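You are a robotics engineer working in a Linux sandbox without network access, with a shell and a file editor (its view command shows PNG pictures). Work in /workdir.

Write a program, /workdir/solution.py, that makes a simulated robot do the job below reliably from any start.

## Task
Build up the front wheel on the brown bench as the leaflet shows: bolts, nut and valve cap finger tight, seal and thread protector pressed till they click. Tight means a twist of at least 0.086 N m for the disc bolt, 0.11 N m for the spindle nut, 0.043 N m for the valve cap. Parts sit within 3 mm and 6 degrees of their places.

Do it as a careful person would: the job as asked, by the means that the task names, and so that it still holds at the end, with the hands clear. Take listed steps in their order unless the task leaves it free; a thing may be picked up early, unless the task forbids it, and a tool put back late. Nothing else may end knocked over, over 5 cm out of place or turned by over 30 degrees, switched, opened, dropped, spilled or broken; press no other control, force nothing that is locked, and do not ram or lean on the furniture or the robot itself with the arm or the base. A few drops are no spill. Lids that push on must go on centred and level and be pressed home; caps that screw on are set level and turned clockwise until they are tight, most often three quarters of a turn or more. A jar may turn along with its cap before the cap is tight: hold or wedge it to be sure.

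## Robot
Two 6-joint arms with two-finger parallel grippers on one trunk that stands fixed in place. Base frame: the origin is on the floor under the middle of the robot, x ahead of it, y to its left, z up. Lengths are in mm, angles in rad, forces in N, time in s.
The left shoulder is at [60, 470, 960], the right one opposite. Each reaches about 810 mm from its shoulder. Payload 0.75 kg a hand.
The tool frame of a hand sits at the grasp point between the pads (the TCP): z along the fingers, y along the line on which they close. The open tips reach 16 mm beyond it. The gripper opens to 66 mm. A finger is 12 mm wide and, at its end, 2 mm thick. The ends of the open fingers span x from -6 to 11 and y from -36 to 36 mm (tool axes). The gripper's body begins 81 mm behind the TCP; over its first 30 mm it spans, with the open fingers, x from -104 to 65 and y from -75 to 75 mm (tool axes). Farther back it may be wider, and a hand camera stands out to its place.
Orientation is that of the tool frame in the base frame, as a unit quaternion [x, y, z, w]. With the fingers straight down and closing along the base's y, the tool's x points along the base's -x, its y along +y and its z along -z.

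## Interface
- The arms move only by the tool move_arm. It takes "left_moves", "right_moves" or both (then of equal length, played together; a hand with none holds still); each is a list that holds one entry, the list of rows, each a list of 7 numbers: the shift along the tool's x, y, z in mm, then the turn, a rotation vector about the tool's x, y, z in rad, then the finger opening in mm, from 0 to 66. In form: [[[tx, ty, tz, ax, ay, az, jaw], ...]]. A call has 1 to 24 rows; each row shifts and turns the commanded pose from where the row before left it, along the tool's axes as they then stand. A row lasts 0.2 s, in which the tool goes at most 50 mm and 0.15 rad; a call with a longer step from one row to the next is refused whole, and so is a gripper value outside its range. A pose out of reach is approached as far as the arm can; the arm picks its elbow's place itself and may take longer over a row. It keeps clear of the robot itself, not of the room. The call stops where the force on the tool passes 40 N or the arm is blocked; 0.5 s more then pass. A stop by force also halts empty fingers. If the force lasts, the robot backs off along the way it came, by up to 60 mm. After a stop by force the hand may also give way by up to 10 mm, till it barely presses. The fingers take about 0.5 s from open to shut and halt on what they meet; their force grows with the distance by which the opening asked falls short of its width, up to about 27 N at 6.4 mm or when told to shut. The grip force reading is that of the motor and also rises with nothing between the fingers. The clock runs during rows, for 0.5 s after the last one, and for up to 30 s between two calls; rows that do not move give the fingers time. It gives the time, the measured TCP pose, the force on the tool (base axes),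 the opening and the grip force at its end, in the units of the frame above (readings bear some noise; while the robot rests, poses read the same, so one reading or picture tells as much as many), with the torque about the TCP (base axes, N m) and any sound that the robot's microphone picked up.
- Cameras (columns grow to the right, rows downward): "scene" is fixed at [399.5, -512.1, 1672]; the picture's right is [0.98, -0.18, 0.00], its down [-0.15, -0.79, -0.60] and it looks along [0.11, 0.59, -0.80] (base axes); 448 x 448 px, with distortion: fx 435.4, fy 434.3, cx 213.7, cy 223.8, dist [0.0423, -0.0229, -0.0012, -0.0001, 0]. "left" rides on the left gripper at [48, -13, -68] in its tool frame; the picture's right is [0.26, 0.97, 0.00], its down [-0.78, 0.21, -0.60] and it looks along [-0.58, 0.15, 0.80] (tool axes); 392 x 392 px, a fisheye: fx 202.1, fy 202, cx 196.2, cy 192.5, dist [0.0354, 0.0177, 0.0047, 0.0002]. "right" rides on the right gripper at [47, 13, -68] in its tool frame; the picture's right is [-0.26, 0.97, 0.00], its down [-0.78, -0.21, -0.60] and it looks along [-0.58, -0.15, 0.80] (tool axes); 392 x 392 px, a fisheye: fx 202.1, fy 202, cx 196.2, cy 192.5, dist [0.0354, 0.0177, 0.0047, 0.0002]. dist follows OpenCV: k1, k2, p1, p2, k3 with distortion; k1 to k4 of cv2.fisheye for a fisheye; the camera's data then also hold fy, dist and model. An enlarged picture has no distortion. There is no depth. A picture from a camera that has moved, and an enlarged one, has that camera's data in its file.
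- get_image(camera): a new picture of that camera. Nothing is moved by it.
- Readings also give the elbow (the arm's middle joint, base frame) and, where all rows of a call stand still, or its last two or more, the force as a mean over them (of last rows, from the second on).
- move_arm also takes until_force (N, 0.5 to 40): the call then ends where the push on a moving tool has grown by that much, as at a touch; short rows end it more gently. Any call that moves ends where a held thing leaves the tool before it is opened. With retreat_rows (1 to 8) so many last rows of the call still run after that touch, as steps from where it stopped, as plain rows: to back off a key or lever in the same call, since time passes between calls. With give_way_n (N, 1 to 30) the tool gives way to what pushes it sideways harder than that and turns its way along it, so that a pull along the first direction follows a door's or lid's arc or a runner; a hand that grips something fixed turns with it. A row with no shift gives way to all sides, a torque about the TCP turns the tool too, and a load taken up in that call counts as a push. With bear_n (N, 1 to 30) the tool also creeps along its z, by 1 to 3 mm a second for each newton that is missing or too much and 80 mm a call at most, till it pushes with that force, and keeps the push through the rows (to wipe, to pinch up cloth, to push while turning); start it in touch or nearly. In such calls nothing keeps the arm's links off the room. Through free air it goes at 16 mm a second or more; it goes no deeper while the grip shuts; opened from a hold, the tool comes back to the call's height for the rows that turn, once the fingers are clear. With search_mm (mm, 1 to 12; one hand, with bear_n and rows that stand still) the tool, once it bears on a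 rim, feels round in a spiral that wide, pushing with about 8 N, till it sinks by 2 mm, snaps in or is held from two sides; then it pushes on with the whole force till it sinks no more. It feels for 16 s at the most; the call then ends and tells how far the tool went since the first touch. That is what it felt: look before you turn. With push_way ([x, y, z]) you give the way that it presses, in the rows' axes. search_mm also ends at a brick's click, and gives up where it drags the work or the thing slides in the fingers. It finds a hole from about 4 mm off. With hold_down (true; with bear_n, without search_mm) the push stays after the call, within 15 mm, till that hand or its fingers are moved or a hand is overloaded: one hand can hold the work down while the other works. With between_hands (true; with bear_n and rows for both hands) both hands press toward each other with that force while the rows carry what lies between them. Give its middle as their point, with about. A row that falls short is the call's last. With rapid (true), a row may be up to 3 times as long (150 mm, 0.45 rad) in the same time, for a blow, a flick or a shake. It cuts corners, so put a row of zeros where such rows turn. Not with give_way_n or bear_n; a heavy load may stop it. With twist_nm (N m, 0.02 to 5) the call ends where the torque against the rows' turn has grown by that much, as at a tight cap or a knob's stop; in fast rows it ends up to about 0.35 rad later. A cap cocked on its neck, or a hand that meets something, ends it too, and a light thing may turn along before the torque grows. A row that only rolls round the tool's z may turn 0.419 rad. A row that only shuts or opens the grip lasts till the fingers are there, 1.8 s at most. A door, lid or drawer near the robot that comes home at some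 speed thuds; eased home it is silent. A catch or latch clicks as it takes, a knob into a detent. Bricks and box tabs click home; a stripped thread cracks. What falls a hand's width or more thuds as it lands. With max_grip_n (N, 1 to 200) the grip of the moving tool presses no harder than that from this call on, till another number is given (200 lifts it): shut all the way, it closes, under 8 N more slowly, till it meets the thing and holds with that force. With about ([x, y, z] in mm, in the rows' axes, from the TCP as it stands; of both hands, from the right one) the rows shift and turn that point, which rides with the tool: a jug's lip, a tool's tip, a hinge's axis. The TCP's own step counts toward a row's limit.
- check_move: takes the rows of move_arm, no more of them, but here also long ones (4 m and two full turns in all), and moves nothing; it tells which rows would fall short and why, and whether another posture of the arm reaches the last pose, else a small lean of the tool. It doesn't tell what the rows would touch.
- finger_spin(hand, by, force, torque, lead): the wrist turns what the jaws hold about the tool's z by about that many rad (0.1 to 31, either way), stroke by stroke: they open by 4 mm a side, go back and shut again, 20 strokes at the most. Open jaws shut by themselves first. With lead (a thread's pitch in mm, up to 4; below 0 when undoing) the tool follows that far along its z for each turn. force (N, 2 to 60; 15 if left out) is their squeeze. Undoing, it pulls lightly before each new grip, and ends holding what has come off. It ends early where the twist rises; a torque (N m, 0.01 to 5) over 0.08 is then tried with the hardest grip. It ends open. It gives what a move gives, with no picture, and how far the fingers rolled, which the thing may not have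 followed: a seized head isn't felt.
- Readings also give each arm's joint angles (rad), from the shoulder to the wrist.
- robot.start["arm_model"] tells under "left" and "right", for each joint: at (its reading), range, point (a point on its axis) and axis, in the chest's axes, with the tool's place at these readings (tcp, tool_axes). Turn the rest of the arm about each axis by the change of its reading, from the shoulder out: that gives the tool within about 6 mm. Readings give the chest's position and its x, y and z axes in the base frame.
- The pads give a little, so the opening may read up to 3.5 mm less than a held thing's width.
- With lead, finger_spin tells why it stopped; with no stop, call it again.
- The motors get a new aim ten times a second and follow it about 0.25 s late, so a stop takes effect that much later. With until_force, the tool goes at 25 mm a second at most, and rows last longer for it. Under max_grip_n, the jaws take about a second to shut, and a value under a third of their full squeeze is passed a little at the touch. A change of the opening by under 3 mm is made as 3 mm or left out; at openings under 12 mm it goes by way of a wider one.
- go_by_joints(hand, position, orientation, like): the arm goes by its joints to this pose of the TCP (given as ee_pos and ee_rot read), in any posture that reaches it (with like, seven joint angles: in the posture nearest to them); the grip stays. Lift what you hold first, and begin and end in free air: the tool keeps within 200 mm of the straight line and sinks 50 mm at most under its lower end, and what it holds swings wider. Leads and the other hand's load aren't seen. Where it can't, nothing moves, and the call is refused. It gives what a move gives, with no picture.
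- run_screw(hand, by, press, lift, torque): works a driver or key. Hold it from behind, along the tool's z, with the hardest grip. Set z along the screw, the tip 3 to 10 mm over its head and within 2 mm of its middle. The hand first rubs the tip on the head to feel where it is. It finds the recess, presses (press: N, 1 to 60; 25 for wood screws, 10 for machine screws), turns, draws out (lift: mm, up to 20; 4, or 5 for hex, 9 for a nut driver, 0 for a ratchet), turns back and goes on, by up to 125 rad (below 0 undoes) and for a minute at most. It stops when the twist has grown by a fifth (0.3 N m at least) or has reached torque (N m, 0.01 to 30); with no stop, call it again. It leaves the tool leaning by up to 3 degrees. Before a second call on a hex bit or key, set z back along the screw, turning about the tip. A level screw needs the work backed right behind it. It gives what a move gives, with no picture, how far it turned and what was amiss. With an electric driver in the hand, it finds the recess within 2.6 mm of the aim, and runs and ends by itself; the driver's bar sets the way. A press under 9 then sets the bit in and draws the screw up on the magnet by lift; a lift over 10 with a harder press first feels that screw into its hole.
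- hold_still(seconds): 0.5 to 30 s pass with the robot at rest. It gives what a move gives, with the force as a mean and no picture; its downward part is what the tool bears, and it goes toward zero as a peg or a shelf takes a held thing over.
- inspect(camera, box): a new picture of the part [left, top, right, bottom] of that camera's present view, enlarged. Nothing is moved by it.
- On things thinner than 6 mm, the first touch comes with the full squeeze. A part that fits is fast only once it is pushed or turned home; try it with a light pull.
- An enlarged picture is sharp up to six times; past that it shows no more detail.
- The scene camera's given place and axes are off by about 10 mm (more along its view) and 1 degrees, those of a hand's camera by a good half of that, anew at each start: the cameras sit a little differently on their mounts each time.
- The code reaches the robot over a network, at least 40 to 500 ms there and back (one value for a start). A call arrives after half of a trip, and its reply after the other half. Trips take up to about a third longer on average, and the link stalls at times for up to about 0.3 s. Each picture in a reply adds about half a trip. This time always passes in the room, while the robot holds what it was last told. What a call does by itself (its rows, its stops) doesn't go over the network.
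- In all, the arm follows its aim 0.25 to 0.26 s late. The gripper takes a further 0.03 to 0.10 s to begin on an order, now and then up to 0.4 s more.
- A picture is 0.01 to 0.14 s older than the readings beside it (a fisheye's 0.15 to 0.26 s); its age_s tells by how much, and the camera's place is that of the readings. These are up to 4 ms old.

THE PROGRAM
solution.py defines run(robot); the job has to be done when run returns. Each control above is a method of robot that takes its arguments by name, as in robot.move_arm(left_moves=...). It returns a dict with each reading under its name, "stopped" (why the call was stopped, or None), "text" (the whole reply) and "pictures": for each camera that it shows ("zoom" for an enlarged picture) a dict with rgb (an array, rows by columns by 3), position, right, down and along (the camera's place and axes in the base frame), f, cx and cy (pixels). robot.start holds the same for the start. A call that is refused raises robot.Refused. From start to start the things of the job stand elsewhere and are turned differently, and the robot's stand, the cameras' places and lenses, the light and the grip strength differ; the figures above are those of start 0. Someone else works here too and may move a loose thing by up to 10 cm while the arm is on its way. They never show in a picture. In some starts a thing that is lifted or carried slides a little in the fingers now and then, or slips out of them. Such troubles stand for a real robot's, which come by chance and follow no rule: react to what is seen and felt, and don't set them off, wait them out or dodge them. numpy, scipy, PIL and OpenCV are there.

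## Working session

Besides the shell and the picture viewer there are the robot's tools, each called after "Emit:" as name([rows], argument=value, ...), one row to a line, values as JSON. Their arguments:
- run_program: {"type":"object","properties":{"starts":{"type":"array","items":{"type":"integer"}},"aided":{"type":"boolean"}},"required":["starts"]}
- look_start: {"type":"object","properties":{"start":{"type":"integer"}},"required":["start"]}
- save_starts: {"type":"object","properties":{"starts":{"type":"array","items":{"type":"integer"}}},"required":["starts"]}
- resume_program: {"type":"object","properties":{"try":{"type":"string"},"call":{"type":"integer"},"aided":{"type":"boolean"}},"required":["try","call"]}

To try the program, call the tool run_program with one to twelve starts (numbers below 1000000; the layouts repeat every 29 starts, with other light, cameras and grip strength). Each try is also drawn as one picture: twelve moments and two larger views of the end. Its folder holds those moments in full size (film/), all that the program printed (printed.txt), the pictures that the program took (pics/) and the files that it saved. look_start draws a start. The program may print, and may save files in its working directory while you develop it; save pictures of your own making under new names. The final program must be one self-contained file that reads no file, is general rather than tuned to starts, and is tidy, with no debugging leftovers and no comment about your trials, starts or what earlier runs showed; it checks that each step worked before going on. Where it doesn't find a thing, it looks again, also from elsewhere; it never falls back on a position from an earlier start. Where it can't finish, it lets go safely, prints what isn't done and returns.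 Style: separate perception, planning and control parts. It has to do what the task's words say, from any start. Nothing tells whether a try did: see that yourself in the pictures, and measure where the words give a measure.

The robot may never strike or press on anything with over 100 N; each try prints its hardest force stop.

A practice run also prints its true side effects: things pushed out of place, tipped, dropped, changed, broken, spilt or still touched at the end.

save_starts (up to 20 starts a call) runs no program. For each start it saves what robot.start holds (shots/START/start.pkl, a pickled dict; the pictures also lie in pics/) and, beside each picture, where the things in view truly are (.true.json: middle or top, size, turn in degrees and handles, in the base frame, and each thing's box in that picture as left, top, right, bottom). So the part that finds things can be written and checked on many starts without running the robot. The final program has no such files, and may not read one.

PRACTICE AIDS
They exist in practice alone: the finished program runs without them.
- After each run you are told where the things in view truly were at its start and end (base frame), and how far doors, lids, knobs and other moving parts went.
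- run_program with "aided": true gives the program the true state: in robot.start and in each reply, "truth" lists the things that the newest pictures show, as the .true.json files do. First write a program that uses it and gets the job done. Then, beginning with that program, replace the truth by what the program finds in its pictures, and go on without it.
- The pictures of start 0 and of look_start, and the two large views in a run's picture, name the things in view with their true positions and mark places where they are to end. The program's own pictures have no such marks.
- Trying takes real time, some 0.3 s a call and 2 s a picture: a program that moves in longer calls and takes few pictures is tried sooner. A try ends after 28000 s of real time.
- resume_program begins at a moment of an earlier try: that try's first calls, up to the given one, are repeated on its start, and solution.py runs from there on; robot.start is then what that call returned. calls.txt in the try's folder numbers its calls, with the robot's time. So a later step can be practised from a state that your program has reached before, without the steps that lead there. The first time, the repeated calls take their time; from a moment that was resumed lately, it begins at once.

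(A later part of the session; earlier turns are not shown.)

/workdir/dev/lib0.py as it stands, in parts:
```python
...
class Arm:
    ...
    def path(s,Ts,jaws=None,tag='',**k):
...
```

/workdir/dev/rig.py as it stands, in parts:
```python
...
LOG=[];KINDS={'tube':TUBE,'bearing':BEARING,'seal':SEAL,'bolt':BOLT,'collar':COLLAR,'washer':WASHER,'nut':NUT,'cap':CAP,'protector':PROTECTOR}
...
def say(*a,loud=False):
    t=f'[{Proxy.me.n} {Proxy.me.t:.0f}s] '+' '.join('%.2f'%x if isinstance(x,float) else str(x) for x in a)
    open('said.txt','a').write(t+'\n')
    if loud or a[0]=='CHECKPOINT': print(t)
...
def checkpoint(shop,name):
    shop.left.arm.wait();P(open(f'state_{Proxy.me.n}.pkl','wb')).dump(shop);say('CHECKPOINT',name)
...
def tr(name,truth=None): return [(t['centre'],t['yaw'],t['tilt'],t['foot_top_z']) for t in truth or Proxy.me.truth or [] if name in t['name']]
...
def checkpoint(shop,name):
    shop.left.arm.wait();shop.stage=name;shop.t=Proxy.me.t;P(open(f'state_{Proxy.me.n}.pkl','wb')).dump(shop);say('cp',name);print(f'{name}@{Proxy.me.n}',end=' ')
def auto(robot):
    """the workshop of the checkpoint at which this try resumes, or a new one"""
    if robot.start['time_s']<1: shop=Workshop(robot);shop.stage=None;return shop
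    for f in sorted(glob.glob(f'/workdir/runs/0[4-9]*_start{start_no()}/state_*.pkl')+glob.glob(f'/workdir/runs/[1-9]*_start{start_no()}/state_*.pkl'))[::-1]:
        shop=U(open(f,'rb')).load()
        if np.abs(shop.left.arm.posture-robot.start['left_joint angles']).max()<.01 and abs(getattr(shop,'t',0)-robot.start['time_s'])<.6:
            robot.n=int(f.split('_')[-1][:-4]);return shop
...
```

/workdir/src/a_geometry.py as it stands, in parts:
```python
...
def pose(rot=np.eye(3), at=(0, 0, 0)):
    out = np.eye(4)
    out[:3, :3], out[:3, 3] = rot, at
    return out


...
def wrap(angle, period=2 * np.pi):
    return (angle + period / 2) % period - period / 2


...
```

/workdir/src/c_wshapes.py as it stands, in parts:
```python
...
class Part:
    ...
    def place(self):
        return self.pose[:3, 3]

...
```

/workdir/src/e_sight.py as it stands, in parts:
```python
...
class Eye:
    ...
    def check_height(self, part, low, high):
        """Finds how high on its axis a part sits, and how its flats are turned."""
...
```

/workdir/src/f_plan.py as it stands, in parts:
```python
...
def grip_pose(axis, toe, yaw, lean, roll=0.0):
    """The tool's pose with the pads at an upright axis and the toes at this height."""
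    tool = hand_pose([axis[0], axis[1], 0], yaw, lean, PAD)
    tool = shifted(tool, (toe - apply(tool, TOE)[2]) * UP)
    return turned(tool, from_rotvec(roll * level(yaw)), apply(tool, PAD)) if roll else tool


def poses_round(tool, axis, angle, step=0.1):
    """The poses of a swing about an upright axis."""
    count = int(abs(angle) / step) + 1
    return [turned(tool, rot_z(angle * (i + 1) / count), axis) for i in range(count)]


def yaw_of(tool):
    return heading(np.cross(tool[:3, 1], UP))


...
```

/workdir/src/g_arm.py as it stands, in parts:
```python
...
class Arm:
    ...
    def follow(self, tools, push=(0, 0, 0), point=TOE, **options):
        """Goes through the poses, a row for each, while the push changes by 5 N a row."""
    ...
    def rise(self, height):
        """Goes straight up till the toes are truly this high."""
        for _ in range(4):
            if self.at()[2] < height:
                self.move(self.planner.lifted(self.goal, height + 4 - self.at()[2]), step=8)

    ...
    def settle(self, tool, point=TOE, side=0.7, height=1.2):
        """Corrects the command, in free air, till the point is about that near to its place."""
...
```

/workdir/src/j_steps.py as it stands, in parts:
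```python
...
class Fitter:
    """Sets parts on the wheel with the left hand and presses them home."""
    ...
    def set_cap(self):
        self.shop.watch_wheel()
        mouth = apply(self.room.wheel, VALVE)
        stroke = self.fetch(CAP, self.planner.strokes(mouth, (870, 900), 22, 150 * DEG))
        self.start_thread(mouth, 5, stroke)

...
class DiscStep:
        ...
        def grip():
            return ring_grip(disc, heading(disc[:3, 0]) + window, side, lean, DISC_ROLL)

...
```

```bash
cd /workdir && cat src/d_calib.py dev/rig.py dev/main.py dev/core.py dev/ed.py dev/show.py dev/mv.py
```

```text
# =====================================================================================
# Perception: calibration of the arms and their cameras on the things they see
# =====================================================================================

@dataclass
class Sighting:
    side: str
    joints: np.ndarray
    landmark: int
    from_tool: np.ndarray
    information: np.ndarray


class Calibration:
    """The errors of the arms' readings and the poses of the landmarks, solved together.

    For each arm the unknowns are six joint offsets, the twist of the hand on the wrist, the give
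    of four joints under the arm's weight, four errors of length and two tilts of its foot.
    """
    SPREAD = np.r_[np.array([0.8, 0.7, 0.8, 3, 2, 3]) * DEG, 1, 0.5, 1.5, np.full(3, 0.5 * DEG),
                   np.array([0.03, 0.05, 0.15, 0.1]) * DEG, 1.5, 1.5, 1, 1, np.full(2, 0.5 * DEG)]
    EXPECTED = np.r_[np.zeros(8), -1.3, np.zeros(3), np.array([0, 0, -0.18, -0.11]) * DEG, np.zeros(6)]
    JITTER = np.diag(np.r_[np.full(3, 0.2), np.full(3, 0.08 * DEG)] ** 2)

    def __init__(self, linkages):
        self.linkages, self.mounts = linkages, dict(CAMERA_MOUNTS)
        self.errors = {side: self.EXPECTED.copy() for side in linkages}
        self.landmarks, self.priors, self.sightings = {}, {}, []

    def weight_torques(self, side, q):
        """What the arm's own weight asks of the four joints after the waist, in N m."""
        tool, points, axes = self.linkages[side].frames(q)
        centres = np.array([0.3 * points[1] + 0.7 * points[2], 0.4 * points[2] + 0.6 * points[3],
                            points[3] + 85 * tool[:3, 2] - 8 * tool[:3, 0]])
        borne = np.array([[8, 7.5, 10], [0, 7.5, 10], [0, 0, 10], [0, 0, 10]]) / 1000
        moments = borne @ centres - borne.sum(1)[:, None] * points[1:5]
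        return axes[1:5, 1] * moments[:, 0] - axes[1:5, 0] * moments[:, 1]

    def offsets(self, side, q):
        errors = self.errors[side]
        return errors[:6] + np.r_[0, errors[12:16] * self.weight_torques(side, q), 0]

    def length_axes(self, side, q):
        """The ways in which the four errors of length shift the tool."""
        _, points, axes = self.linkages[side].frames(q)
        return np.vstack([unit(np.diff(points[1:4], axis=0)), axes[1], UP])

    def foot(self, side):
        tilt = from_rotvec([*self.errors[side][20:], 0])
        return turned(np.eye(4), tilt, self.linkages[side].shoulder)

    def true_tool(self, side, q):
        q, errors = q + self.offsets(side, q), self.errors[side]
        tool = shifted(self.linkages[side].tool(q), errors[16:20] @ self.length_axes(side, q))
        return nudged(self.foot(side) @ tool, errors[6:12])

    def joints_for(self, side, tool):
        """The readings of the joints at which the tool truly has this pose."""
        linkage, errors = self.linkages[side], self.errors[side]
        tool = nudged(inverse(self.foot(side)) @ tool, -errors[6:12])
        shift = errors[16:20] @ self.length_axes(side, linkage.joints(tool))
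        q = linkage.joints(shifted(tool, -shift))
        return q - self.offsets(side, q)

    def joints_at(self, side, picture):
        return self.linkages[side].joints(picture.reported @ inverse(CAMERA_MOUNTS[side]))

    def new_landmark(self, guess, spread):
        key = len(self.landmarks)
        self.landmarks[key], self.priors[key] = guess, (guess, np.array(spread, float))
        return key

    def add(self, side, picture, landmark, fit, size_doubt):
        depth = np.r_[inverse(fit.from_camera)[:3, 3], 0, 0, 0] * size_doubt
        doubt = self.JITTER + np.outer(depth, depth)
        information = fit.information @ np.linalg.inv(np.eye(6) + doubt @ fit.information)
        self.sightings.append(Sighting(side, self.joints_at(side, picture), landmark,
                                       self.mounts[side] @ fit.from_camera, information))
        for _ in range(2):
            self.improve()

    def misfit(self, sighting):
        """The twist from a landmark to where it was seen, and its slopes by the arm's errors."""
        side, q = sighting.side, sighting.joints
        slopes = np.zeros((6, len(self.SPREAD)))
        slopes[:, 6:12] = adjoint(inverse(sighting.from_tool))
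        seen = self.true_tool(side, q) @ sighting.from_tool
        own_axes = np.kron(np.eye(2), seen[:3, :3].T)
        slopes[:, :6] = own_axes @ self.linkages[side].jacobian(q, seen[:3, 3])
        slopes[:, 12:16] = slopes[:, 1:5] * self.weight_torques(side, q)
        slopes[:3, 16:20] = (self.length_axes(side, q) @ seen[:3, :3]).T
        slopes[:, 20:] = adjoint(inverse(shifted(seen, -self.linkages[side].shoulder)))[:, 3:5]
        return twist_between(self.landmarks[sighting.landmark], seen), slopes

    def improve(self):
        """One Gauss-Newton step in which sightings that disagree count for less."""
        n = len(self.SPREAD)
        columns = {side: np.arange(n) + n * i for i, side in enumerate(self.errors)}
        columns.update({key: np.arange(6) + 2 * n + 6 * key for key in self.landmarks})
        spread = np.concatenate([self.SPREAD] * 2 + [s for _, s in self.priors.values()])
        drift = np.concatenate([e - self.EXPECTED for e in self.errors.values()]
                               + [twist_between(self.priors[key][0], now)
                                  for key, now in self.landmarks.items()])
        terms = []
        for sighting in self.sightings:
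            misfit, slopes = self.misfit(sighting)
            used = np.r_[columns[sighting.side], columns[sighting.landmark]]
            terms.append((used, misfit, np.hstack([slopes, -np.eye(6)]), sighting.information))
        step = None
        for _ in range(3):
            normal, pull = np.diag(spread ** -2), drift / spread ** 2
            for used, misfit, slopes, information in terms:
                left = np.zeros(6) if step is None else misfit + slopes @ step[used]
                weighted = slopes.T @ information / (1 + left @ information @ left / 25)
                normal[np.ix_(used, used)] += weighted @ slopes
                pull[used] += weighted @ misfit
            step = -np.linalg.solve(normal, pull)
        for side in self.errors:
            self.errors[side] += step[columns[side]]
        for key in self.landmarks:
            self.landmarks[key] = nudged(self.landmarks[key], step[columns[key]])


"""dev harness: logs calls, pictures and fits; checkpoints"""
from core import *
import core, io, traceback
LOG=[];KINDS={'tube':TUBE,'bearing':BEARING,'seal':SEAL,'bolt':BOLT,'collar':COLLAR,'washer':WASHER,'nut':NUT,'cap':CAP,'protector':PROTECTOR}
def start_no(): return int(''.join(ch for ch in os.getcwd().split('start')[-1].split('_')[0] if ch.isdigit()))
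def where():
    f=sys._getframe(2);n=[]
    while f and f.f_code.co_name!='run': n.append(f.f_code.co_name);f=f.f_back
    return '/'.join(x for x in n[::-1] if x not in('send','command','follow','approach','<lambda>','call','logged'))
class Proxy:
    def __init__(s,robot,n=0): s._r,s.n,s.start,s.Refused,s.t=robot,n,robot.start,robot.Refused,robot.start.get('time_s',0);Proxy.me=s
    def __getattr__(s,name):
        def call(**k):
            s.n+=1;w=where()
            try: r=getattr(s._r,name)(**k)
            except s.Refused as e: LOG.append(dict(kind='refused',n=s.n,t=s.t,where=w,text=str(e)));say('refused',w[-40:],str(e)[:90]);raise
            s.t=r.get('time_s',s.t);s.truth=r.get('truth');s.reply=r
            if name in('inspect','get_image'):
                d=list(r['pictures'].values())[0];LOG.append(dict(kind='pic',n=s.n,t=s.t,where=w,h=k['camera'],id=id(d['rgb']),p={**d,'rgb':cv2.imencode('.png',d['rgb'])[1]},truth=s.truth,fits=[]))
            else:
                LOG.append(dict(kind='move',n=s.n,t=s.t,where=w,name=name,args=k,r={a:b for a,b in r.items() if a not in('pictures','truth')}))
                if r['stopped'] or r.get('heard'): say('>>',w[-40:],str(r['stopped'])[:80],r.get('heard') or '')
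            return r
        return call
def say(*a,loud=False):
    t=f'[{Proxy.me.n} {Proxy.me.t:.0f}s] '+' '.join('%.2f'%x if isinstance(x,float) else str(x) for x in a)
    open('said.txt','a').write(t+'\n')
    if loud or a[0]=='CHECKPOINT': print(t)
core.say=say
def entry(picture): return next((e for e in LOG[::-1] if e.get('id')==id(picture.rgb)),None)
_ss=core.search_shape
def _search(picture,shape,*a,**k):
    f=_ss(picture,shape,*a,**k);e=entry(picture)
    if e is None: e=dict(kind='pic',n=Proxy.me.n,t=Proxy.me.t,where='check_fingers/x',h='x',p={**picture.data,'rgb':cv2.imencode('.png',picture.rgb)[1]},fits=[]) if hasattr(Proxy,'me') else {};LOG.append(e)
    if e: e['fits'].append((shape.edges.astype(np.float32),shape.walls,shape.solids,f.from_camera,f.support,f.in_view))
    return f
core.search_shape=search_shape=_search
_fh=core.fit_held
def _held(picture,shape,tool,hold):
    f=_fh(picture,shape,tool,hold);e=entry(picture)
    if e: e['fits'].append((shape.edges.astype(np.float32),shape.walls,shape.solids,f.from_camera,f.support,f.in_view));e.update(hold=hold)
    return f
core.fit_held=_held
_look=Eye.look
def logged(s,X,*a,**k):
    p=_look(s,X,*a,**k);entry(p).update(camera=p.camera,free=np.packbits(p.free>.5),w=s.arm.width,tool=s.arm.tool,at=np.array(X));return p
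Eye.look=logged
_read=Arm.read
def read(s,r):
    if s.side+'_ee_pos' not in r: r=s.robot.hold_still(seconds=.5)
    _read(s,r)
    if LOG and LOG[-1]['kind']=='move' and hasattr(s,'goal'): LOG[-1].update(h=s.side,tool=s.tool,goal=s.goal,q=s.joints,aim=s.linkage.joints(s.aim),lag=s.lag.copy(),push=s.push.copy())
    return r
Arm.read=read
class P(pickle.Pickler):
    def persistent_id(s,o): return 'robot' if isinstance(o,Proxy) else o.name if isinstance(o,Kind) else None
class U(pickle.Unpickler):
    def persistent_load(s,i): return getattr(Proxy,'me',None) if i=='robot' else next(k for k in vars(core).values() if isinstance(k,Kind) and k.name==i)
def checkpoint(shop,name):
    shop.left.arm.wait();P(open(f'state_{Proxy.me.n}.pkl','wb')).dump(shop);say('CHECKPOINT',name)
def state(run,n='*'): return U(open(sorted(glob.glob(f'/workdir/runs/{run}/state_{n}.pkl'),key=os.path.getmtime)[-1],'rb')).load()
def restore(run,n): Proxy.me.n=n;return state(run,n)
def guarded(f):
    def run(robot):
        t0=time.process_time()
        try: f(Proxy(robot))
        except Exception: say(' < '.join(f'{f.name}:{f.lineno}' for f in traceback.extract_tb(sys.exc_info()[2])[:0:-1]),repr(sys.exc_info()[1]),loud=True)
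        pickle.dump(LOG,open('log.pkl','wb'));say('end; cpu',round(time.process_time()-t0))
    return run
def picture_of(e):
    p=Picture({**e['p'],'rgb':cv2.imdecode(e['p']['rgb'],1)})
    if 'camera' in e: p.camera=e['camera'];p.free=np.unpackbits(e['free'])[:p.free.size].reshape(p.free.shape).astype(np.float32)
    if 'between_fingers' in e['where'] or 'check_held' in e['where']: p.screens=[FINGER_FACES@pose(np.diag([1,s,1]),[0,-e['w']/2,0])@inverse(e['tool'])@e['camera'] for s in(-1,1)]
    return p
def kind_of(name): return next((k for n,k in KINDS.items() if name.endswith(n)),None)
def true_parts(st): return [Part(kind_of(t['name']),pose(rot_z((t['yaw']+90)*DEG),[*t['centre'][:2],{BOLT:746,WASHER:754}.get(kind_of(t['name']),740)])) for n,t in things(st) if kind_of(t['name'])]
def things(st):
    from plan1 import things;return things(st%29)
def tr(name,truth=None): return [(t['centre'],t['yaw'],t['tilt'],t['foot_top_z']) for t in truth or Proxy.me.truth or [] if name in t['name']]
def scene(X,radius):
    sc=Picture(pickle.load(open(f'/workdir/shots/{start_no()%29}/start.pkl','rb'))['pictures']['scene']);X=np.array(X,float)
    hw=max(sc.scale_at(X)*radius,20);uv=np.clip(sc.pixels(X),hw,448-hw);Proxy.me.inspect(camera='scene',box=[int(v) for v in (*(uv-hw),*(uv+hw))])
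def true_room(st):
    room=Room();room.wheel=pose(at=[*HUBS[st%29],865.]);hub=room.hub;parts=true_parts(st)
    for p in parts: room.note(p)
    room.posts['hub']=[(*hub[:2],50,869),(*hub[:2],6,910),(hub[0]-171.4,hub[1]-15,4,877.2)]
    return room,hub,parts
def checkpoint(shop,name):
    shop.left.arm.wait();shop.stage=name;shop.t=Proxy.me.t;P(open(f'state_{Proxy.me.n}.pkl','wb')).dump(shop);say('cp',name);print(f'{name}@{Proxy.me.n}',end=' ')
def auto(robot):
    """the workshop of the checkpoint at which this try resumes, or a new one"""
    if robot.start['time_s']<1: shop=Workshop(robot);shop.stage=None;return shop
    for f in sorted(glob.glob(f'/workdir/runs/0[4-9]*_start{start_no()}/state_*.pkl')+glob.glob(f'/workdir/runs/[1-9]*_start{start_no()}/state_*.pkl'))[::-1]:
        shop=U(open(f,'rb')).load()
        if np.abs(shop.left.arm.posture-robot.start['left_joint angles']).max()<.01 and abs(getattr(shop,'t',0)-robot.start['time_s'])<.6:
            robot.n=int(f.split('_')[-1][:-4]);return shop
def stages(shop,steps):
    names=[None]+[n for n,_ in steps]
    for n,f in steps[names.index(shop.stage):]:
        for k in range(3):
            try: f();break
            except Lost as e:
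                say('TROUBLE',n,e,loud=True)
                if k==2: raise
                shop.recover(e)
        checkpoint(shop,n)
import sys; sys.path.insert(0,'/workdir/dev')
from rig import *
@guarded
def run(robot):
    shop=auto(robot);F=Fitter(shop);D=DiscStep(shop.left)
    S=[('bearings',shop.get_bearings),('survey',shop.survey),('tube',F.fit_tube),('bearing',F.fit_bearing),('seal',F.fit_seal),('brought',lambda:(shop.watch_wheel(),D.bring(shop.disc))),('disc',D.seat)]
    for i in range(4): S+=[(f'set{i}',lambda i=i:F.set_bolt(BOLT_HOLES[i])),(f'bolt{i}',lambda:F.screw(*shop.threaded,854.5,1.25))]
    S+=[('collar',lambda:F.slip_on(COLLAR,862)),('washer',lambda:F.slip_on(WASHER,883.5)),('setnut',F.set_nut),('nut',lambda:F.screw(*shop.threaded,886,1.5)),
        ('setcap',F.set_cap),('cap',lambda:F.screw(*shop.threaded,865,.8,max_grip_n=15)),('protector',F.fit_protector)]
    stages(shop,S)
import os
os.environ.setdefault('OMP_NUM_THREADS','1');os.environ.setdefault('OPENBLAS_NUM_THREADS','1')
import glob, pickle, time, sys, json
for _f in sorted(glob.glob('/workdir/src/*.py')): exec(compile(open(_f).read(),_f,'exec'))
from PIL import Image
np.set_printoptions(precision=2,suppress=True,linewidth=200)
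def sheet(ims,cols,out='/tmp/m.png',size=None):
    if size: ims=[cv2.resize(i,(size,size),interpolation=cv2.INTER_AREA if i.shape[0]>size else cv2.INTER_CUBIC) for i in ims]
    ims=list(ims)+[ims[0]*0]*(-len(ims)%cols)
    Image.fromarray(np.vstack([np.hstack(ims[i:i+cols]) for i in range(0,len(ims),cols)])).save(out)
def draw(pic,items=(),s=2,text=''):
    im=cv2.resize(pic.rgb,None,fx=s,fy=s,interpolation=cv2.INTER_CUBIC)
    for k,(shape,P) in enumerate(items):
        _,uv,_=outline(pic,shape,inverse(pic.camera)@P)
        if not len(uv): continue
        fr=pic.sample(pic.free,uv)
        for p,f in zip(np.clip((uv+.5)*s-.5,-99,5000),fr): cv2.circle(im,(int(p[0]*16),int(p[1]*16)),12,[(0,255,0),(0,200,255),(255,0,255)][k%3] if f>.5 else (255,0,0),-1,cv2.LINE_AA,4)
    cv2.putText(im,text,(4,13*s),0,.45*s,(255,255,0),s)
    return im
def load(run): return pickle.load(open(glob.glob(f'/workdir/runs/{run}')[-1]+'/log.pkl','rb'))
LINK={'left':Linkage([60,470,960]),'right':Linkage([60,-470,960])}
MOUNT0={'left':pose(from_rotvec([-0.5434,-0.4183,1.2642]),[48.3,-12.4,-70.2]),'right':pose(from_rotvec([-0.4478,-0.5824,1.7592]),[48,12.6,-67.5])}
def show_err(c,side):
    e=c.errors[side];return f"dq {e[:6]/DEG} mount {e[6:9]} {e[9:12]/DEG} sag {e[12:]/DEG}"
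def truth0(st):
    d={}
    for c in ['scene','left','right']:
        for t in json.load(open(f'/workdir/shots/{st%29}/pics/000_{c}.true.json'))['things']: d[(t['name'],tuple(t['centre']))]=t
    return list(d.values())

HUBS={0: (705, 180), 10: (705, 180), 17: (705, 230), 27: (705, 230), 3: (655, 130), 16: (655, 180), 13: (605, 130), 15: (655, 230), 24: (655, 230), 28: (655, 230), 4: (655, 280), 11: (605, 180), 12: (605, 180), 18: (605, 180), 2: (605, 230), 14: (605, 230), 20: (605, 230), 5: (605, 280), 19: (605, 280), 9: (605, 330), 1: (555, 180), 21: (555, 280), 6: (555, 230), 7: (555, 230), 8: (555, 230), 22: (555, 230), 23: (555, 230), 25: (555, 230), 26: (555, 230)}
import re
def sub(f,a,b,n=1):
    f='/workdir/src/'+f if '/' not in f else f
    s=open(f).read(); assert a in s,(f,a); open(f,'w').write(s.replace(a,b,n))
def put(f,text,after=None,cls=None):
    """replaces (or inserts after `after`) the def/class that text starts with; text='name' deletes"""
    f='/workdir/src/'+f;s=open(f).read();text=text.strip('\n')
    m=re.match(r'( *)(?:def|class) (\w+)',text);name=m.group(2) if m else text
    o=s.index('class '+cls) if cls else 0
    def span(name):
        m=re.compile(r'^( *)(?:def|class) '+name+r'\b',re.M).search(s,o)
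        if not m: return None
        e=re.compile(r'\n+(?= {0,%d}[^ \n)])|\n*\Z'%len(m.group(1))).search(s,m.end());return m.start(),e.start(),e.end()
    sp=span(name)
    if not m: s=s[:sp[0]].rstrip('\n')+s[sp[1]:]
    elif sp: s=s[:sp[0]]+text+s[sp[1]:]
    else: sp=span(after);s=s[:sp[1]]+('\n\n' if m.group(1) else '\n\n\n')+text+s[sp[1]:]
    open(f,'w').write(s)
# show.py RUN cols size [words in where] [a:b slice] [n1-n2 call range]
from rig import *
import re
run=sys.argv[1] if sys.argv[1]!='last' else os.path.basename(sorted(glob.glob('/workdir/runs/*'))[-1])
A=sys.argv[4:];sl=[t for t in A if ':' in t];rg=[tuple(map(int,t.split('-'))) for t in A if re.fullmatch(r'\d+-\d+',t)];tags=[t for t in A if t[0].isalpha()]
ims=[]
for run in run.split(','):
  L=[e for e in load(run+'*') if e['kind']=='pic' and 'dist' not in e['p'] and (not tags or any(t in e['where']+e['h'] for t in tags)) and (not rg or any(a<=e['n']<=b for a,b in rg))]
  if sl: L=eval('L['+sl[0]+']')
  for e in L:
    p=picture_of(e);F=sorted(e['fits'],key=lambda f:-f[4])[:1]
    im=draw(p,[(Shape(f[0].astype(float),*f[1:3]),p.camera@f[3]) for f in F if not os.environ.get('RAW')],1)
    im=cv2.resize(im,(int(sys.argv[3]),)*2,interpolation=cv2.INTER_AREA);cv2.putText(im,f"{e['n']}{e['h'][0]} {([''] + e['where'].split('/'))[-2].replace('check_','')} "+' '.join('%.2f'%f[4] for f in F),(2,12),0,.4,(255,255,0));ims.append(im)
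sheet(ims,int(sys.argv[2]))
# mv.py RUN a b [thing]: the moves between two calls, toe from the hub
from rig import *
run=sys.argv[1] if sys.argv[1]!='last' else os.path.basename(sorted(glob.glob('/workdir/runs/*'))[-1]);a,b=map(int,sys.argv[2:4])
hub=state('*_start'+run.split('start')[1]).room.hub*[1,1,0];np.set_printoptions(precision=1)
for e in load(run):
    if a<=e['n']<=b and e['kind']=='move' and 'tool' in e and e['name']!='hold_still' and not('settle' in e['where'] and e['name']=='move_arm'):
        h=e['h'];print(e['n'],e['where'][-18:],apply(e['tool'],TOE)-hub,'goal',apply(e['goal'],TOE)-hub,'y%d l%d'%(yaw_of(e['tool'])/DEG,lean_of(e['tool'])/DEG),e['r'][h+'_gripper_width'],np.round(e['r'][h+'_wrist_force']),(e['r']['stopped'] or '')[:50],e['r'].get('heard') or '')
    elif a<=e['n']<=b and e['kind']=='pic' and sys.argv[4:]: print(e['n'],tr(sys.argv[4],e['truth']))
```

```bash
cd /workdir && grep -n "" runs/056_start6/said.txt | sed -n '/cp set3/,$p' | cut -c1-150 | tail -62
```

```text
332:[1780 2693s] height disc bolt [  0.22   0.14 858.02] -25.48 1.00 1.00
333:[1783 2697s] grip 10.80 [ 0.25 -0.34 24.4 ]
334:[1784 2701s]   end 10.80 [ 1.02 -0.88 24.29] -84.93 [-0.01 -0.39  0.01]
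335:[1789 2709s] grip 10.80 [ 0.64 -0.13 24.29]
336:[1790 2713s]   end 10.80 [ 1.04 -1.49 24.13] -85.18 [-0.01 -0.37  0.03]
337:[1795 2720s] grip 10.80 [ 0.49 -0.24 24.83]
338:[1796 2724s]   end 10.80 [ 1.01 -1.38 24.45] -85.30 [-0.08 -0.39  0.02]
339:[1801 2732s] grip 10.80 [ 0.46 -0.45 24.75]
340:[1802 2737s]   end 10.80 [ 0.73 -0.77 24.74] -84.92 [-0.06 -0.41  0.03]
341:[1807 2744s] grip 10.80 [ 0.62 -0.31 24.13]
342:[1808 2748s]   end 10.80 [ 1.05 -1.39 24.18] -85.08 [ 0.06 -0.44  0.03]
343:[1813 2756s] grip 10.80 [ 0.22 -0.45 24.39]
344:[1814 2760s]   end 10.80 [ 0.94 -1.09 23.99] -85.18 [ 0.11 -0.29 -0.02]
345:[1818 2766s] height disc bolt [  0.36   0.26 855.28] -26.40 1.00 1.00
346:[1819 2766s] height disc bolt [  0.88   0.75 854.41] -24.88 1.00 1.00
347:[1822 2770s] grip 10.80 [ 0.54 -0.01 24.7 ]
348:[1823 2774s]   end 10.80 [ 0.95 -1.37 24.61] -85.07 [-0.05 -0.42  0.02]
349:[1828 2782s] grip 10.80 [ 0.78 -0.11 24.42]
350:[1829 2786s]   end 10.80 [ 1.04 -1.67 24.33] -85.33 [-0.05 -0.44  0.01]
351:[1834 2793s] grip 10.80 [ 0.44 -0.48 24.52]
352:[1835 2797s]   end 10.80 [ 0.9  -1.26 24.36] -85.20 [ 0.   -0.41 -0.01]
353:[1840 2805s] grip 10.80 [ 0.5  -0.31 24.56]
354:[1841 2809s]   end 10.80 [ 0.81 -1.12 24.3 ] -84.95 [ 0.05 -0.41 -0.01]
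355:[1845 2815s] height disc bolt [  0.85   0.69 852.89] -24.74 0.98 1.00
356:[1846 2815s] height disc bolt [  0.59   0.45 853.37] -26.72 0.98 1.00
357:[1849 2819s] grip 10.80 [ 0.51 -0.32 24.87]
358:[1850 2823s]   end 10.80 [ 0.99 -1.19 24.91] -84.11 [-0.01 -0.38  0.15]
359:[1855 2830s] grip 10.80 [ 0.63 -0.24 24.68]
360:[1856 2834s]   end 11.10 [ 0.81 -0.19 25.08] -85.38 [ 0.04 -0.39 -0.03]
361:[1861 2842s] grip 11.10 [ 0.25 -0.28 24.34]
362:[1862 2846s]   end 11.10 [ 0.82 -0.19 24.88] -85.54 [-0.05 -0.36 -0.06]
363:[1866 2852s] height disc bolt [  0.74   0.67 852.63] 26.11 1.00 1.00
364:[1867 2854s] cp bolt3
365:[1873 2862s] wheel [ 0.28 -0.65  0.  ] -0.09 0.73
366:[1888 2885s] fetched short collar 14.91
367:[1891 2891s] hold short collar 19.70 [ 0.7   0.36 -0.41  1.18 -2.84  0.05]
368:[1896 2897s] try [0. 0. 0.] [ 1.21  1.21 -2.34]
369:[1899 2900s] hold short collar 19.70 [ 0.09 -0.16 -0.13  0.08 -0.34 -0.  ]
370:[1899 2900s] in [ 0.85 -0.07 -8.4 ]
371:[1904 2908s] height short collar [ -0.22   0.03 860.47] 0.00 0.61 1.00
372:[1905 2909s] cp collar
373:[1911 2915s] wheel [ 0.49 -0.63  0.  ] -0.07 0.73
374:[1926 2937s] fetched washer 5.08
375:[1929 2944s] hold washer 24.60 [-1.16 -0.06 -0.48 -0.1  -0.47 -0.  ]
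376:[1934 2949s] try [0. 0. 0.] [ 0.14 -0.43 -1.97]
377:[1937 2952s] hold washer 24.60 [-0.23  0.2   1.84 -0.26  3.19  0.02]
378:[1937 2952s] in [ 0.43 -0.49 -6.98]
379:[1942 2958s] height washer [  0.5    0.15 883.93] 0.00 0.73 1.00
380:[1943 2959s] cp washer
381:[1949 2965s] wheel [ 0.61 -0.99  0.  ] -0.08 0.72
382:[1986 3037s] fetched spindle nut 14.87
383:[1989 3042s] hold spindle nut 18.10 [-0.25 -0.1  -0.38  0.02 -0.09 -0.18]
384:[1994 3048s] try [0. 0. 0.] [ 1.07  1.51 -0.77]
385:[1996 3050s] try [-0.58 -0.38 -0.  ] [-0.2  -0.09 -2.65]
386:[1999 3052s] hold spindle nut 18.10 [ 0.11  0.15 -0.1  -0.1   0.46 -0.15]
387:[1999 3052s] in [-0.16 -0.19 -5.65]
388:[2000 3057s] started [ 0.81  1.19 -7.54] 18.10
389:[2004 3065s] cp setnut
390:[2004 3065s] stroke 15.00 33.37 -86.63
391:[2005 3065s] height spindle nut [ -0.25  -0.14 901.68] -22.12 0.35 1.00
392:[2005 3065s] see_height:128 < screw:158 < <lambda>:8 < stages:101 < run:10 Trouble("the spindle nut isn't to be seen in its place")
393:[2005 3065s] end; cpu 224
```

```bash
cd /workdir/dev && cat > ../solution.py <<'EOF'
import sys; sys.path.insert(0,'/workdir/dev')
from rig import *
@guarded
def run(robot):
    shop=auto(robot);F=Fitter(shop);arm=F.arm
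    part,stroke=shop.threaded
    part.pose[2,3]=894
    def go(part,stroke,seat,pitch,twist,N,**o):
        kind=part.kind;stops=0
        for i in range(N):
            if i%3==0 or stops:
                F.eye.check_height(part,part.place[2]-4,part.place[2]+4);say('z',part.place[2],tr(kind.name))
            tool = grip_pose(part.place, max(part.place[2],seat) + kind.toe + 1, stroke.first, stroke.lean)
            arm.settle(tool, PAD, side=1.5, height=1.2)
            arm.grip(0,**o);w=arm.width;t0=arm.torque
            s=arm.follow(poses_round(tool, part.place, stroke.last - stroke.first, 0.1),twist_nm=twist)
            say('stroke',w,arm.width,yaw_of(arm.tool)/DEG,t0,arm.torque,s)
            if s: say([e['r']['text'] for e in LOG if e['kind']=='move'][-2][-900:]);stops+=1
            arm.grip(1.15 * kind.width + 8)
            arm.follow(poses_round(arm.goal, part.place, wrap(stroke.first - yaw_of(arm.goal), 7), 0.14))
            part.pose[2, 3] = max(seat, part.place[2] - pitch * (stroke.first-stroke.last) / (2 * np.pi))
            if stops>=2: break
    go(part,stroke,886,1.5,0.16,30)
    arm.rise(930)
    checkpoint(shop,'nut')
    F.set_cap()
    checkpoint(shop,'setcap')
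    part,stroke=shop.threaded
    go(part,stroke,865,0.8,0.06,30,max_grip_n=15)
EOF
```

```text
(no output)
```

Emit:
resume_program(try="056_start6", call=2004, aided=true)

```text
start 6: the program ran to its end; ended at 3394 s after 164 calls; force stops 0; side effects: none; picture: runs/057_start6/film.png
truly, at the start (base frame, mm): long distance tube middle [470.0, -223.0, 770.0], turned 148.0 degrees; ball bearing middle [420.0, -159.0, 746.0], turned 71.0 degrees; brake disc middle [352.0, 667.0, 758.0], turned -84.0 degrees; short collar middle [620.0, -208.0, 751.0], turned -56.0 degrees; spindle washer middle [260.0, -59.0, 755.0], turned -85.0 degrees; dust seal middle [405.0, -87.0, 744.0], turned 180.0 degrees; disc bolt middle [255.0, -227.0, 758.0], turned -88.0 degrees; disc bolt middle [295.0, -226.0, 758.0], turned -88.0 degrees; disc bolt middle [335.0, -225.0, 758.0], turned -88.0 degrees; disc bolt middle [375.0, -224.0, 758.0], turned -88.0 degrees; spindle nut middle [355.0, -68.0, 745.0], turned -102.0 degrees; thread protector middle [273.0, 350.0, 748.0], turned -121.0 degrees; valve cap middle [265.0, 175.0, 748.0], turned -121.0 degrees; bolt block middle [315.0, -225.0, 750.0], turned -88.0 degrees; washer peg middle [260.0, -59.0, 749.0], turned -85.0 degrees; red plug middle [426.0, -378.0, 746.0], turned -90.0 degrees
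truly, at the end (base frame, mm): ball bearing middle [555.0, 230.0, 856.0], turned 164.0 degrees; brake disc middle [555.0, 229.0, 867.0], turned 180.0 degrees; short collar middle [555.0, 230.0, 873.0], turned 28.0 degrees; spindle washer middle [556.0, 230.0, 885.0], turned -54.0 degrees; dust seal middle [555.0, 230.0, 866.0], turned -69.0 degrees; disc bolt middle [583.0, 258.0, 866.0], turned 98.0 degrees; disc bolt middle [527.0, 258.0, 866.0], turned -93.0 degrees; disc bolt middle [583.0, 202.0, 866.0], turned 40.0 degrees; disc bolt middle [527.0, 202.0, 866.0], turned -82.0 degrees; spindle nut middle [555.0, 230.0, 892.0], turned -176.0 degrees; thread protector middle [273.0, 350.0, 748.0], turned -121.0 degrees; valve cap middle [273.0, 184.0, 748.0], turned 180.0 degrees; washer peg middle [260.0, -59.0, 749.0], turned -85.0 degrees; green plug middle [426.0, -476.0, 746.0], turned -90.0 degrees; green lead middle [329.0, -499.0, 743.0]; red plug middle [426.0, -424.0, 746.0], turned -90.0 degrees
nut@2144 [2168 3393s] check_grip:106 < take:95 < ferry:169 < fetch:157 < fetch:22 < set_cap:195 < run:26 Lost("the valve cap isn't in the fingers")
```

```bash
cd /workdir && cut -c1-220 runs/057_start6/said.txt | tail -60; ls runs | tail -3
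```

```text
[2102 3272s] stroke 18.10 18.10 -86.23 [ 0.03 -0.27 -0.14] [-0.02 -0.36  0.06] None
[2106 3278s] height spindle nut [ -0.14   0.61 887.44] -26.76 0.66 1.00
[2106 3278s] z 887.90 [([555.0, 230.0, 893.0], -176.0, 0, [888.0, 898.0])]
[2110 3288s] stroke 18.10 18.10 -86.48 [ 0.   -0.33 -0.11] [ 0.01 -0.35  0.04] None
[2116 3301s] stroke 18.10 18.10 -86.75 [-0.09 -0.33 -0.14] [ 0.01 -0.45  0.03] None
[2122 3315s] stroke 18.10 18.10 -85.07 [-0.05 -0.26 -0.11] [ 0.07 -0.26  0.31] None
[2126 3321s] height spindle nut [  0.14   0.5  886.26] -24.60 0.67 1.00
[2126 3321s] z 886.76 [([555.0, 230.0, 892.0], -174.0, 0, [887.0, 897.0])]
[2130 3325s] >> go stopped in row 3 (left hand): the torque grew by the amount asked; the commanded 
[2131 3326s] stroke 18.10 18.10 31.33 [-0.17 -0.1  -0.06] [0.38 0.19 0.17] stopped in row 3 (left hand): the torque grew by the amount asked; the commanded pose is now the measured one
[2131 3326s] 3325.4
left_ee_pos: [559.3, 229.3, 909.7]
left_ee_rot: [-0.258, 0.952, 0.054, 0.155]
left_wrist_force: [-13.1, 9.4, -5.8]
left_wrist_torque: [-0.2, -0.19, -0.03]
left_gripper_width: 18.4
left_grip_force: 33.1
left_joint angles: [0.555, 0.663, 0.0, 1.114, -0.316, 1.246, 1.168]
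left_elbow: [257.1, 348.0, 1160.0]
right_ee_pos: [366.9, -467.1, 1017.5]
right_ee_rot: [0.017, 0.994, 0.019, 0.106]
right_wrist_force: [4.2, -0.4, 2.3]
right_wrist_torque: [-0.05, 0.22, 0.01]
right_gripper_width: 20.8
right_grip_force: 0.0
right_joint angles: [-0.014, -0.297, 0.0, 2.04, 0.04, 1.187, 0.009]
right_elbow: [29.0, -469.9, 1264.2]
left joints allow a turn about the tool's z of: [4.189, -1.745]
chest position: [0.2, -0.0, 960.2]
chest axes: [[1.0, 0.0, -0.0002], [0.0, 1.0, 0.0], [0.0002, 0.0, 1.0]]
stopped in row 3 (left hand): the torque grew by the amount asked; the commanded pose is now the measured one
[2135 3330s] height spindle nut [ -0.01   0.51 886.24] -26.50 0.60 1.00
[2135 3330s] z 886.72 [([555.0, 230.0, 892.0], -176.0, 0, [887.0, 897.0])]
[2139 3334s] >> go stopped in row 3 (left hand): the torque grew by the amount asked; the commanded 
[2140 3335s] stroke 18.10 18.10 32.34 [-0.04  0.1  -0.03] [-0.16 -0.27 -0.12] stopped in row 3 (left hand): the torque grew by the amount asked; the commanded pose is now the measured one
[2140 3335s] 34.0
left_ee_pos: [558.6, 228.7, 909.5]
left_ee_rot: [-0.267, 0.95, 0.06, 0.15]
left_wrist_force: [-14.9, 9.2, -4.9]
left_wrist_torque: [-0.26, -0.15, -0.04]
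left_gripper_width: 18.1
left_grip_force: 33.5
left_joint angles: [0.559, 0.675, 0.0, 1.093, -0.318, 1.272, 1.183]
left_elbow: [258.0, 346.1, 1157.0]
right_ee_pos: [366.6, -467.1, 1017.4]
right_ee_rot: [0.017, 0.994, 0.019, 0.105]
right_wrist_force: [-1.2, -0.1, -1.0]
right_wrist_torque: [-0.05, -0.22, -0.03]
right_gripper_width: 20.8
right_grip_force: 0.1
right_joint angles: [-0.014, -0.297, 0.0, 2.04, 0.04, 1.189, 0.009]
right_elbow: [29.0, -469.9, 1264.2]
left joints allow a turn about the tool's z of: [4.189, -1.745]
chest position: [0.1, -0.0, 960.2]
chest axes: [[1.0, 0.0, -0.0002], [0.0, 1.0, 0.0], [0.0002, 0.0, 1.0]]
stopped in row 3 (left hand): the torque grew by the amount asked; the commanded pose is now the measured one
[2144 3340s] cp nut
[2150 3347s] wheel [ 0.17 -0.37  0.  ] -0.05 0.73
[2168 3393s] check_grip:106 < take:95 < ferry:169 < fetch:157 < fetch:22 < set_cap:195 < run:26 Lost("the valve cap isn't in the fingers")
[2168 3393s] end; cpu 25
056_start15
056_start6
057_start6
```

```bash
cd /workdir/dev && grep " z " ../runs/057_start6/said.txt | cut -c1-100 | head; python3 mv.py 057_start6 2150 2170 cap; python3 show.py 057_start6 4 300 2150-2170
```

```text
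[2005 3065s] z 894.30 [([555.0, 230.0, 899.0], -176.0, 0, [894.0, 904.0])]
[2026 3109s] z 893.15 [([555.0, 230.0, 898.0], -176.0, 0, [893.0, 903.0])]
[2046 3151s] z 891.78 [([555.0, 230.0, 897.0], -177.0, 0, [892.0, 902.0])]
[2066 3194s] z 890.97 [([555.0, 230.0, 895.0], -177.0, 0, [890.0, 900.0])]
[2086 3236s] z 889.28 [([555.0, 230.0, 894.0], -177.0, 0, [889.0, 899.0])]
[2106 3278s] z 887.90 [([555.0, 230.0, 893.0], -176.0, 0, [888.0, 898.0])]
[2126 3321s] z 886.76 [([555.0, 230.0, 892.0], -174.0, 0, [887.0, 897.0])]
left joints allow a turn about the tool's z of: [4.189, -1.745]
[2135 3330s] z 886.72 [([555.0, 230.0, 892.0], -176.0, 0, [887.0, 897.0])]
left joints allow a turn about the tool's z of: [4.189, -1.745]
2150 [([265.0, 175.0, 748.0], -121.0, 0, [740.0, 755.0])]
2151 /take/hover/travel [-299.2  -77.6  883.6] goal [-300.5  -77.6  820.4] y41 l41 18.9 [ 1. -4.  3.]  
2152 /take/hover/travel [-299.7  -77.1  819.4] goal [-300.5  -77.6  820.4] y41 l40 18.9 [ 1. -3.  4.]  
2154 [([265.0, 175.0, 748.0], -121.0, 0, [740.0, 755.0])]
2155 [([265.0, 175.0, 748.0], -121.0, 0, [740.0, 755.0])]
2156 /take/hover/travel [-298.1  -78.4  818.8] goal [-299.   -79.4  818.9] y41 l41 18.9 [ 2. -3.  4.]  
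2157 h/fetch/ferry/take [-293.9  -61.9  763.5] goal [-295.2  -61.3  764.3] y40 l41 18.9 [ 1. -4.  2.]  
2159 [([265.0, 175.0, 748.0], -121.0, 0, [740.0, 755.0])]
2161 /ferry/take/settle [-294.7  -61.6  763.3] goal [-295.1  -61.3  764.4] y41 l41 18.9 [-3. 12.  6.]  
2162 h/fetch/ferry/take [-296.   -48.   748.4] goal [-294.8  -48.1  750.1] y41 l41 18.9 [ 1. -4.  3.]  
2164 /ferry/take/settle [-294.9  -48.8  749. ] goal [-294.8  -48.1  750.1] y40 l41 18.9 [-4. 11.  6.]  
2166 /ferry/take/settle [-294.8  -48.   750. ] goal [-294.8  -48.1  750.1] y40 l41 18.9 [-3. 11.  6.]  
2167 ch/ferry/take/grip [-295.5  -49.5  749.5] goal [-294.8  -48.1  750.1] y40 l41 0.0 [-2.  8.  4.]  
2168 h/fetch/ferry/take [-298.8  -80.   822.4] goal [-299.   -79.4  818.9] y40 l41 0.0 [ 1. -1. -7.]  
```

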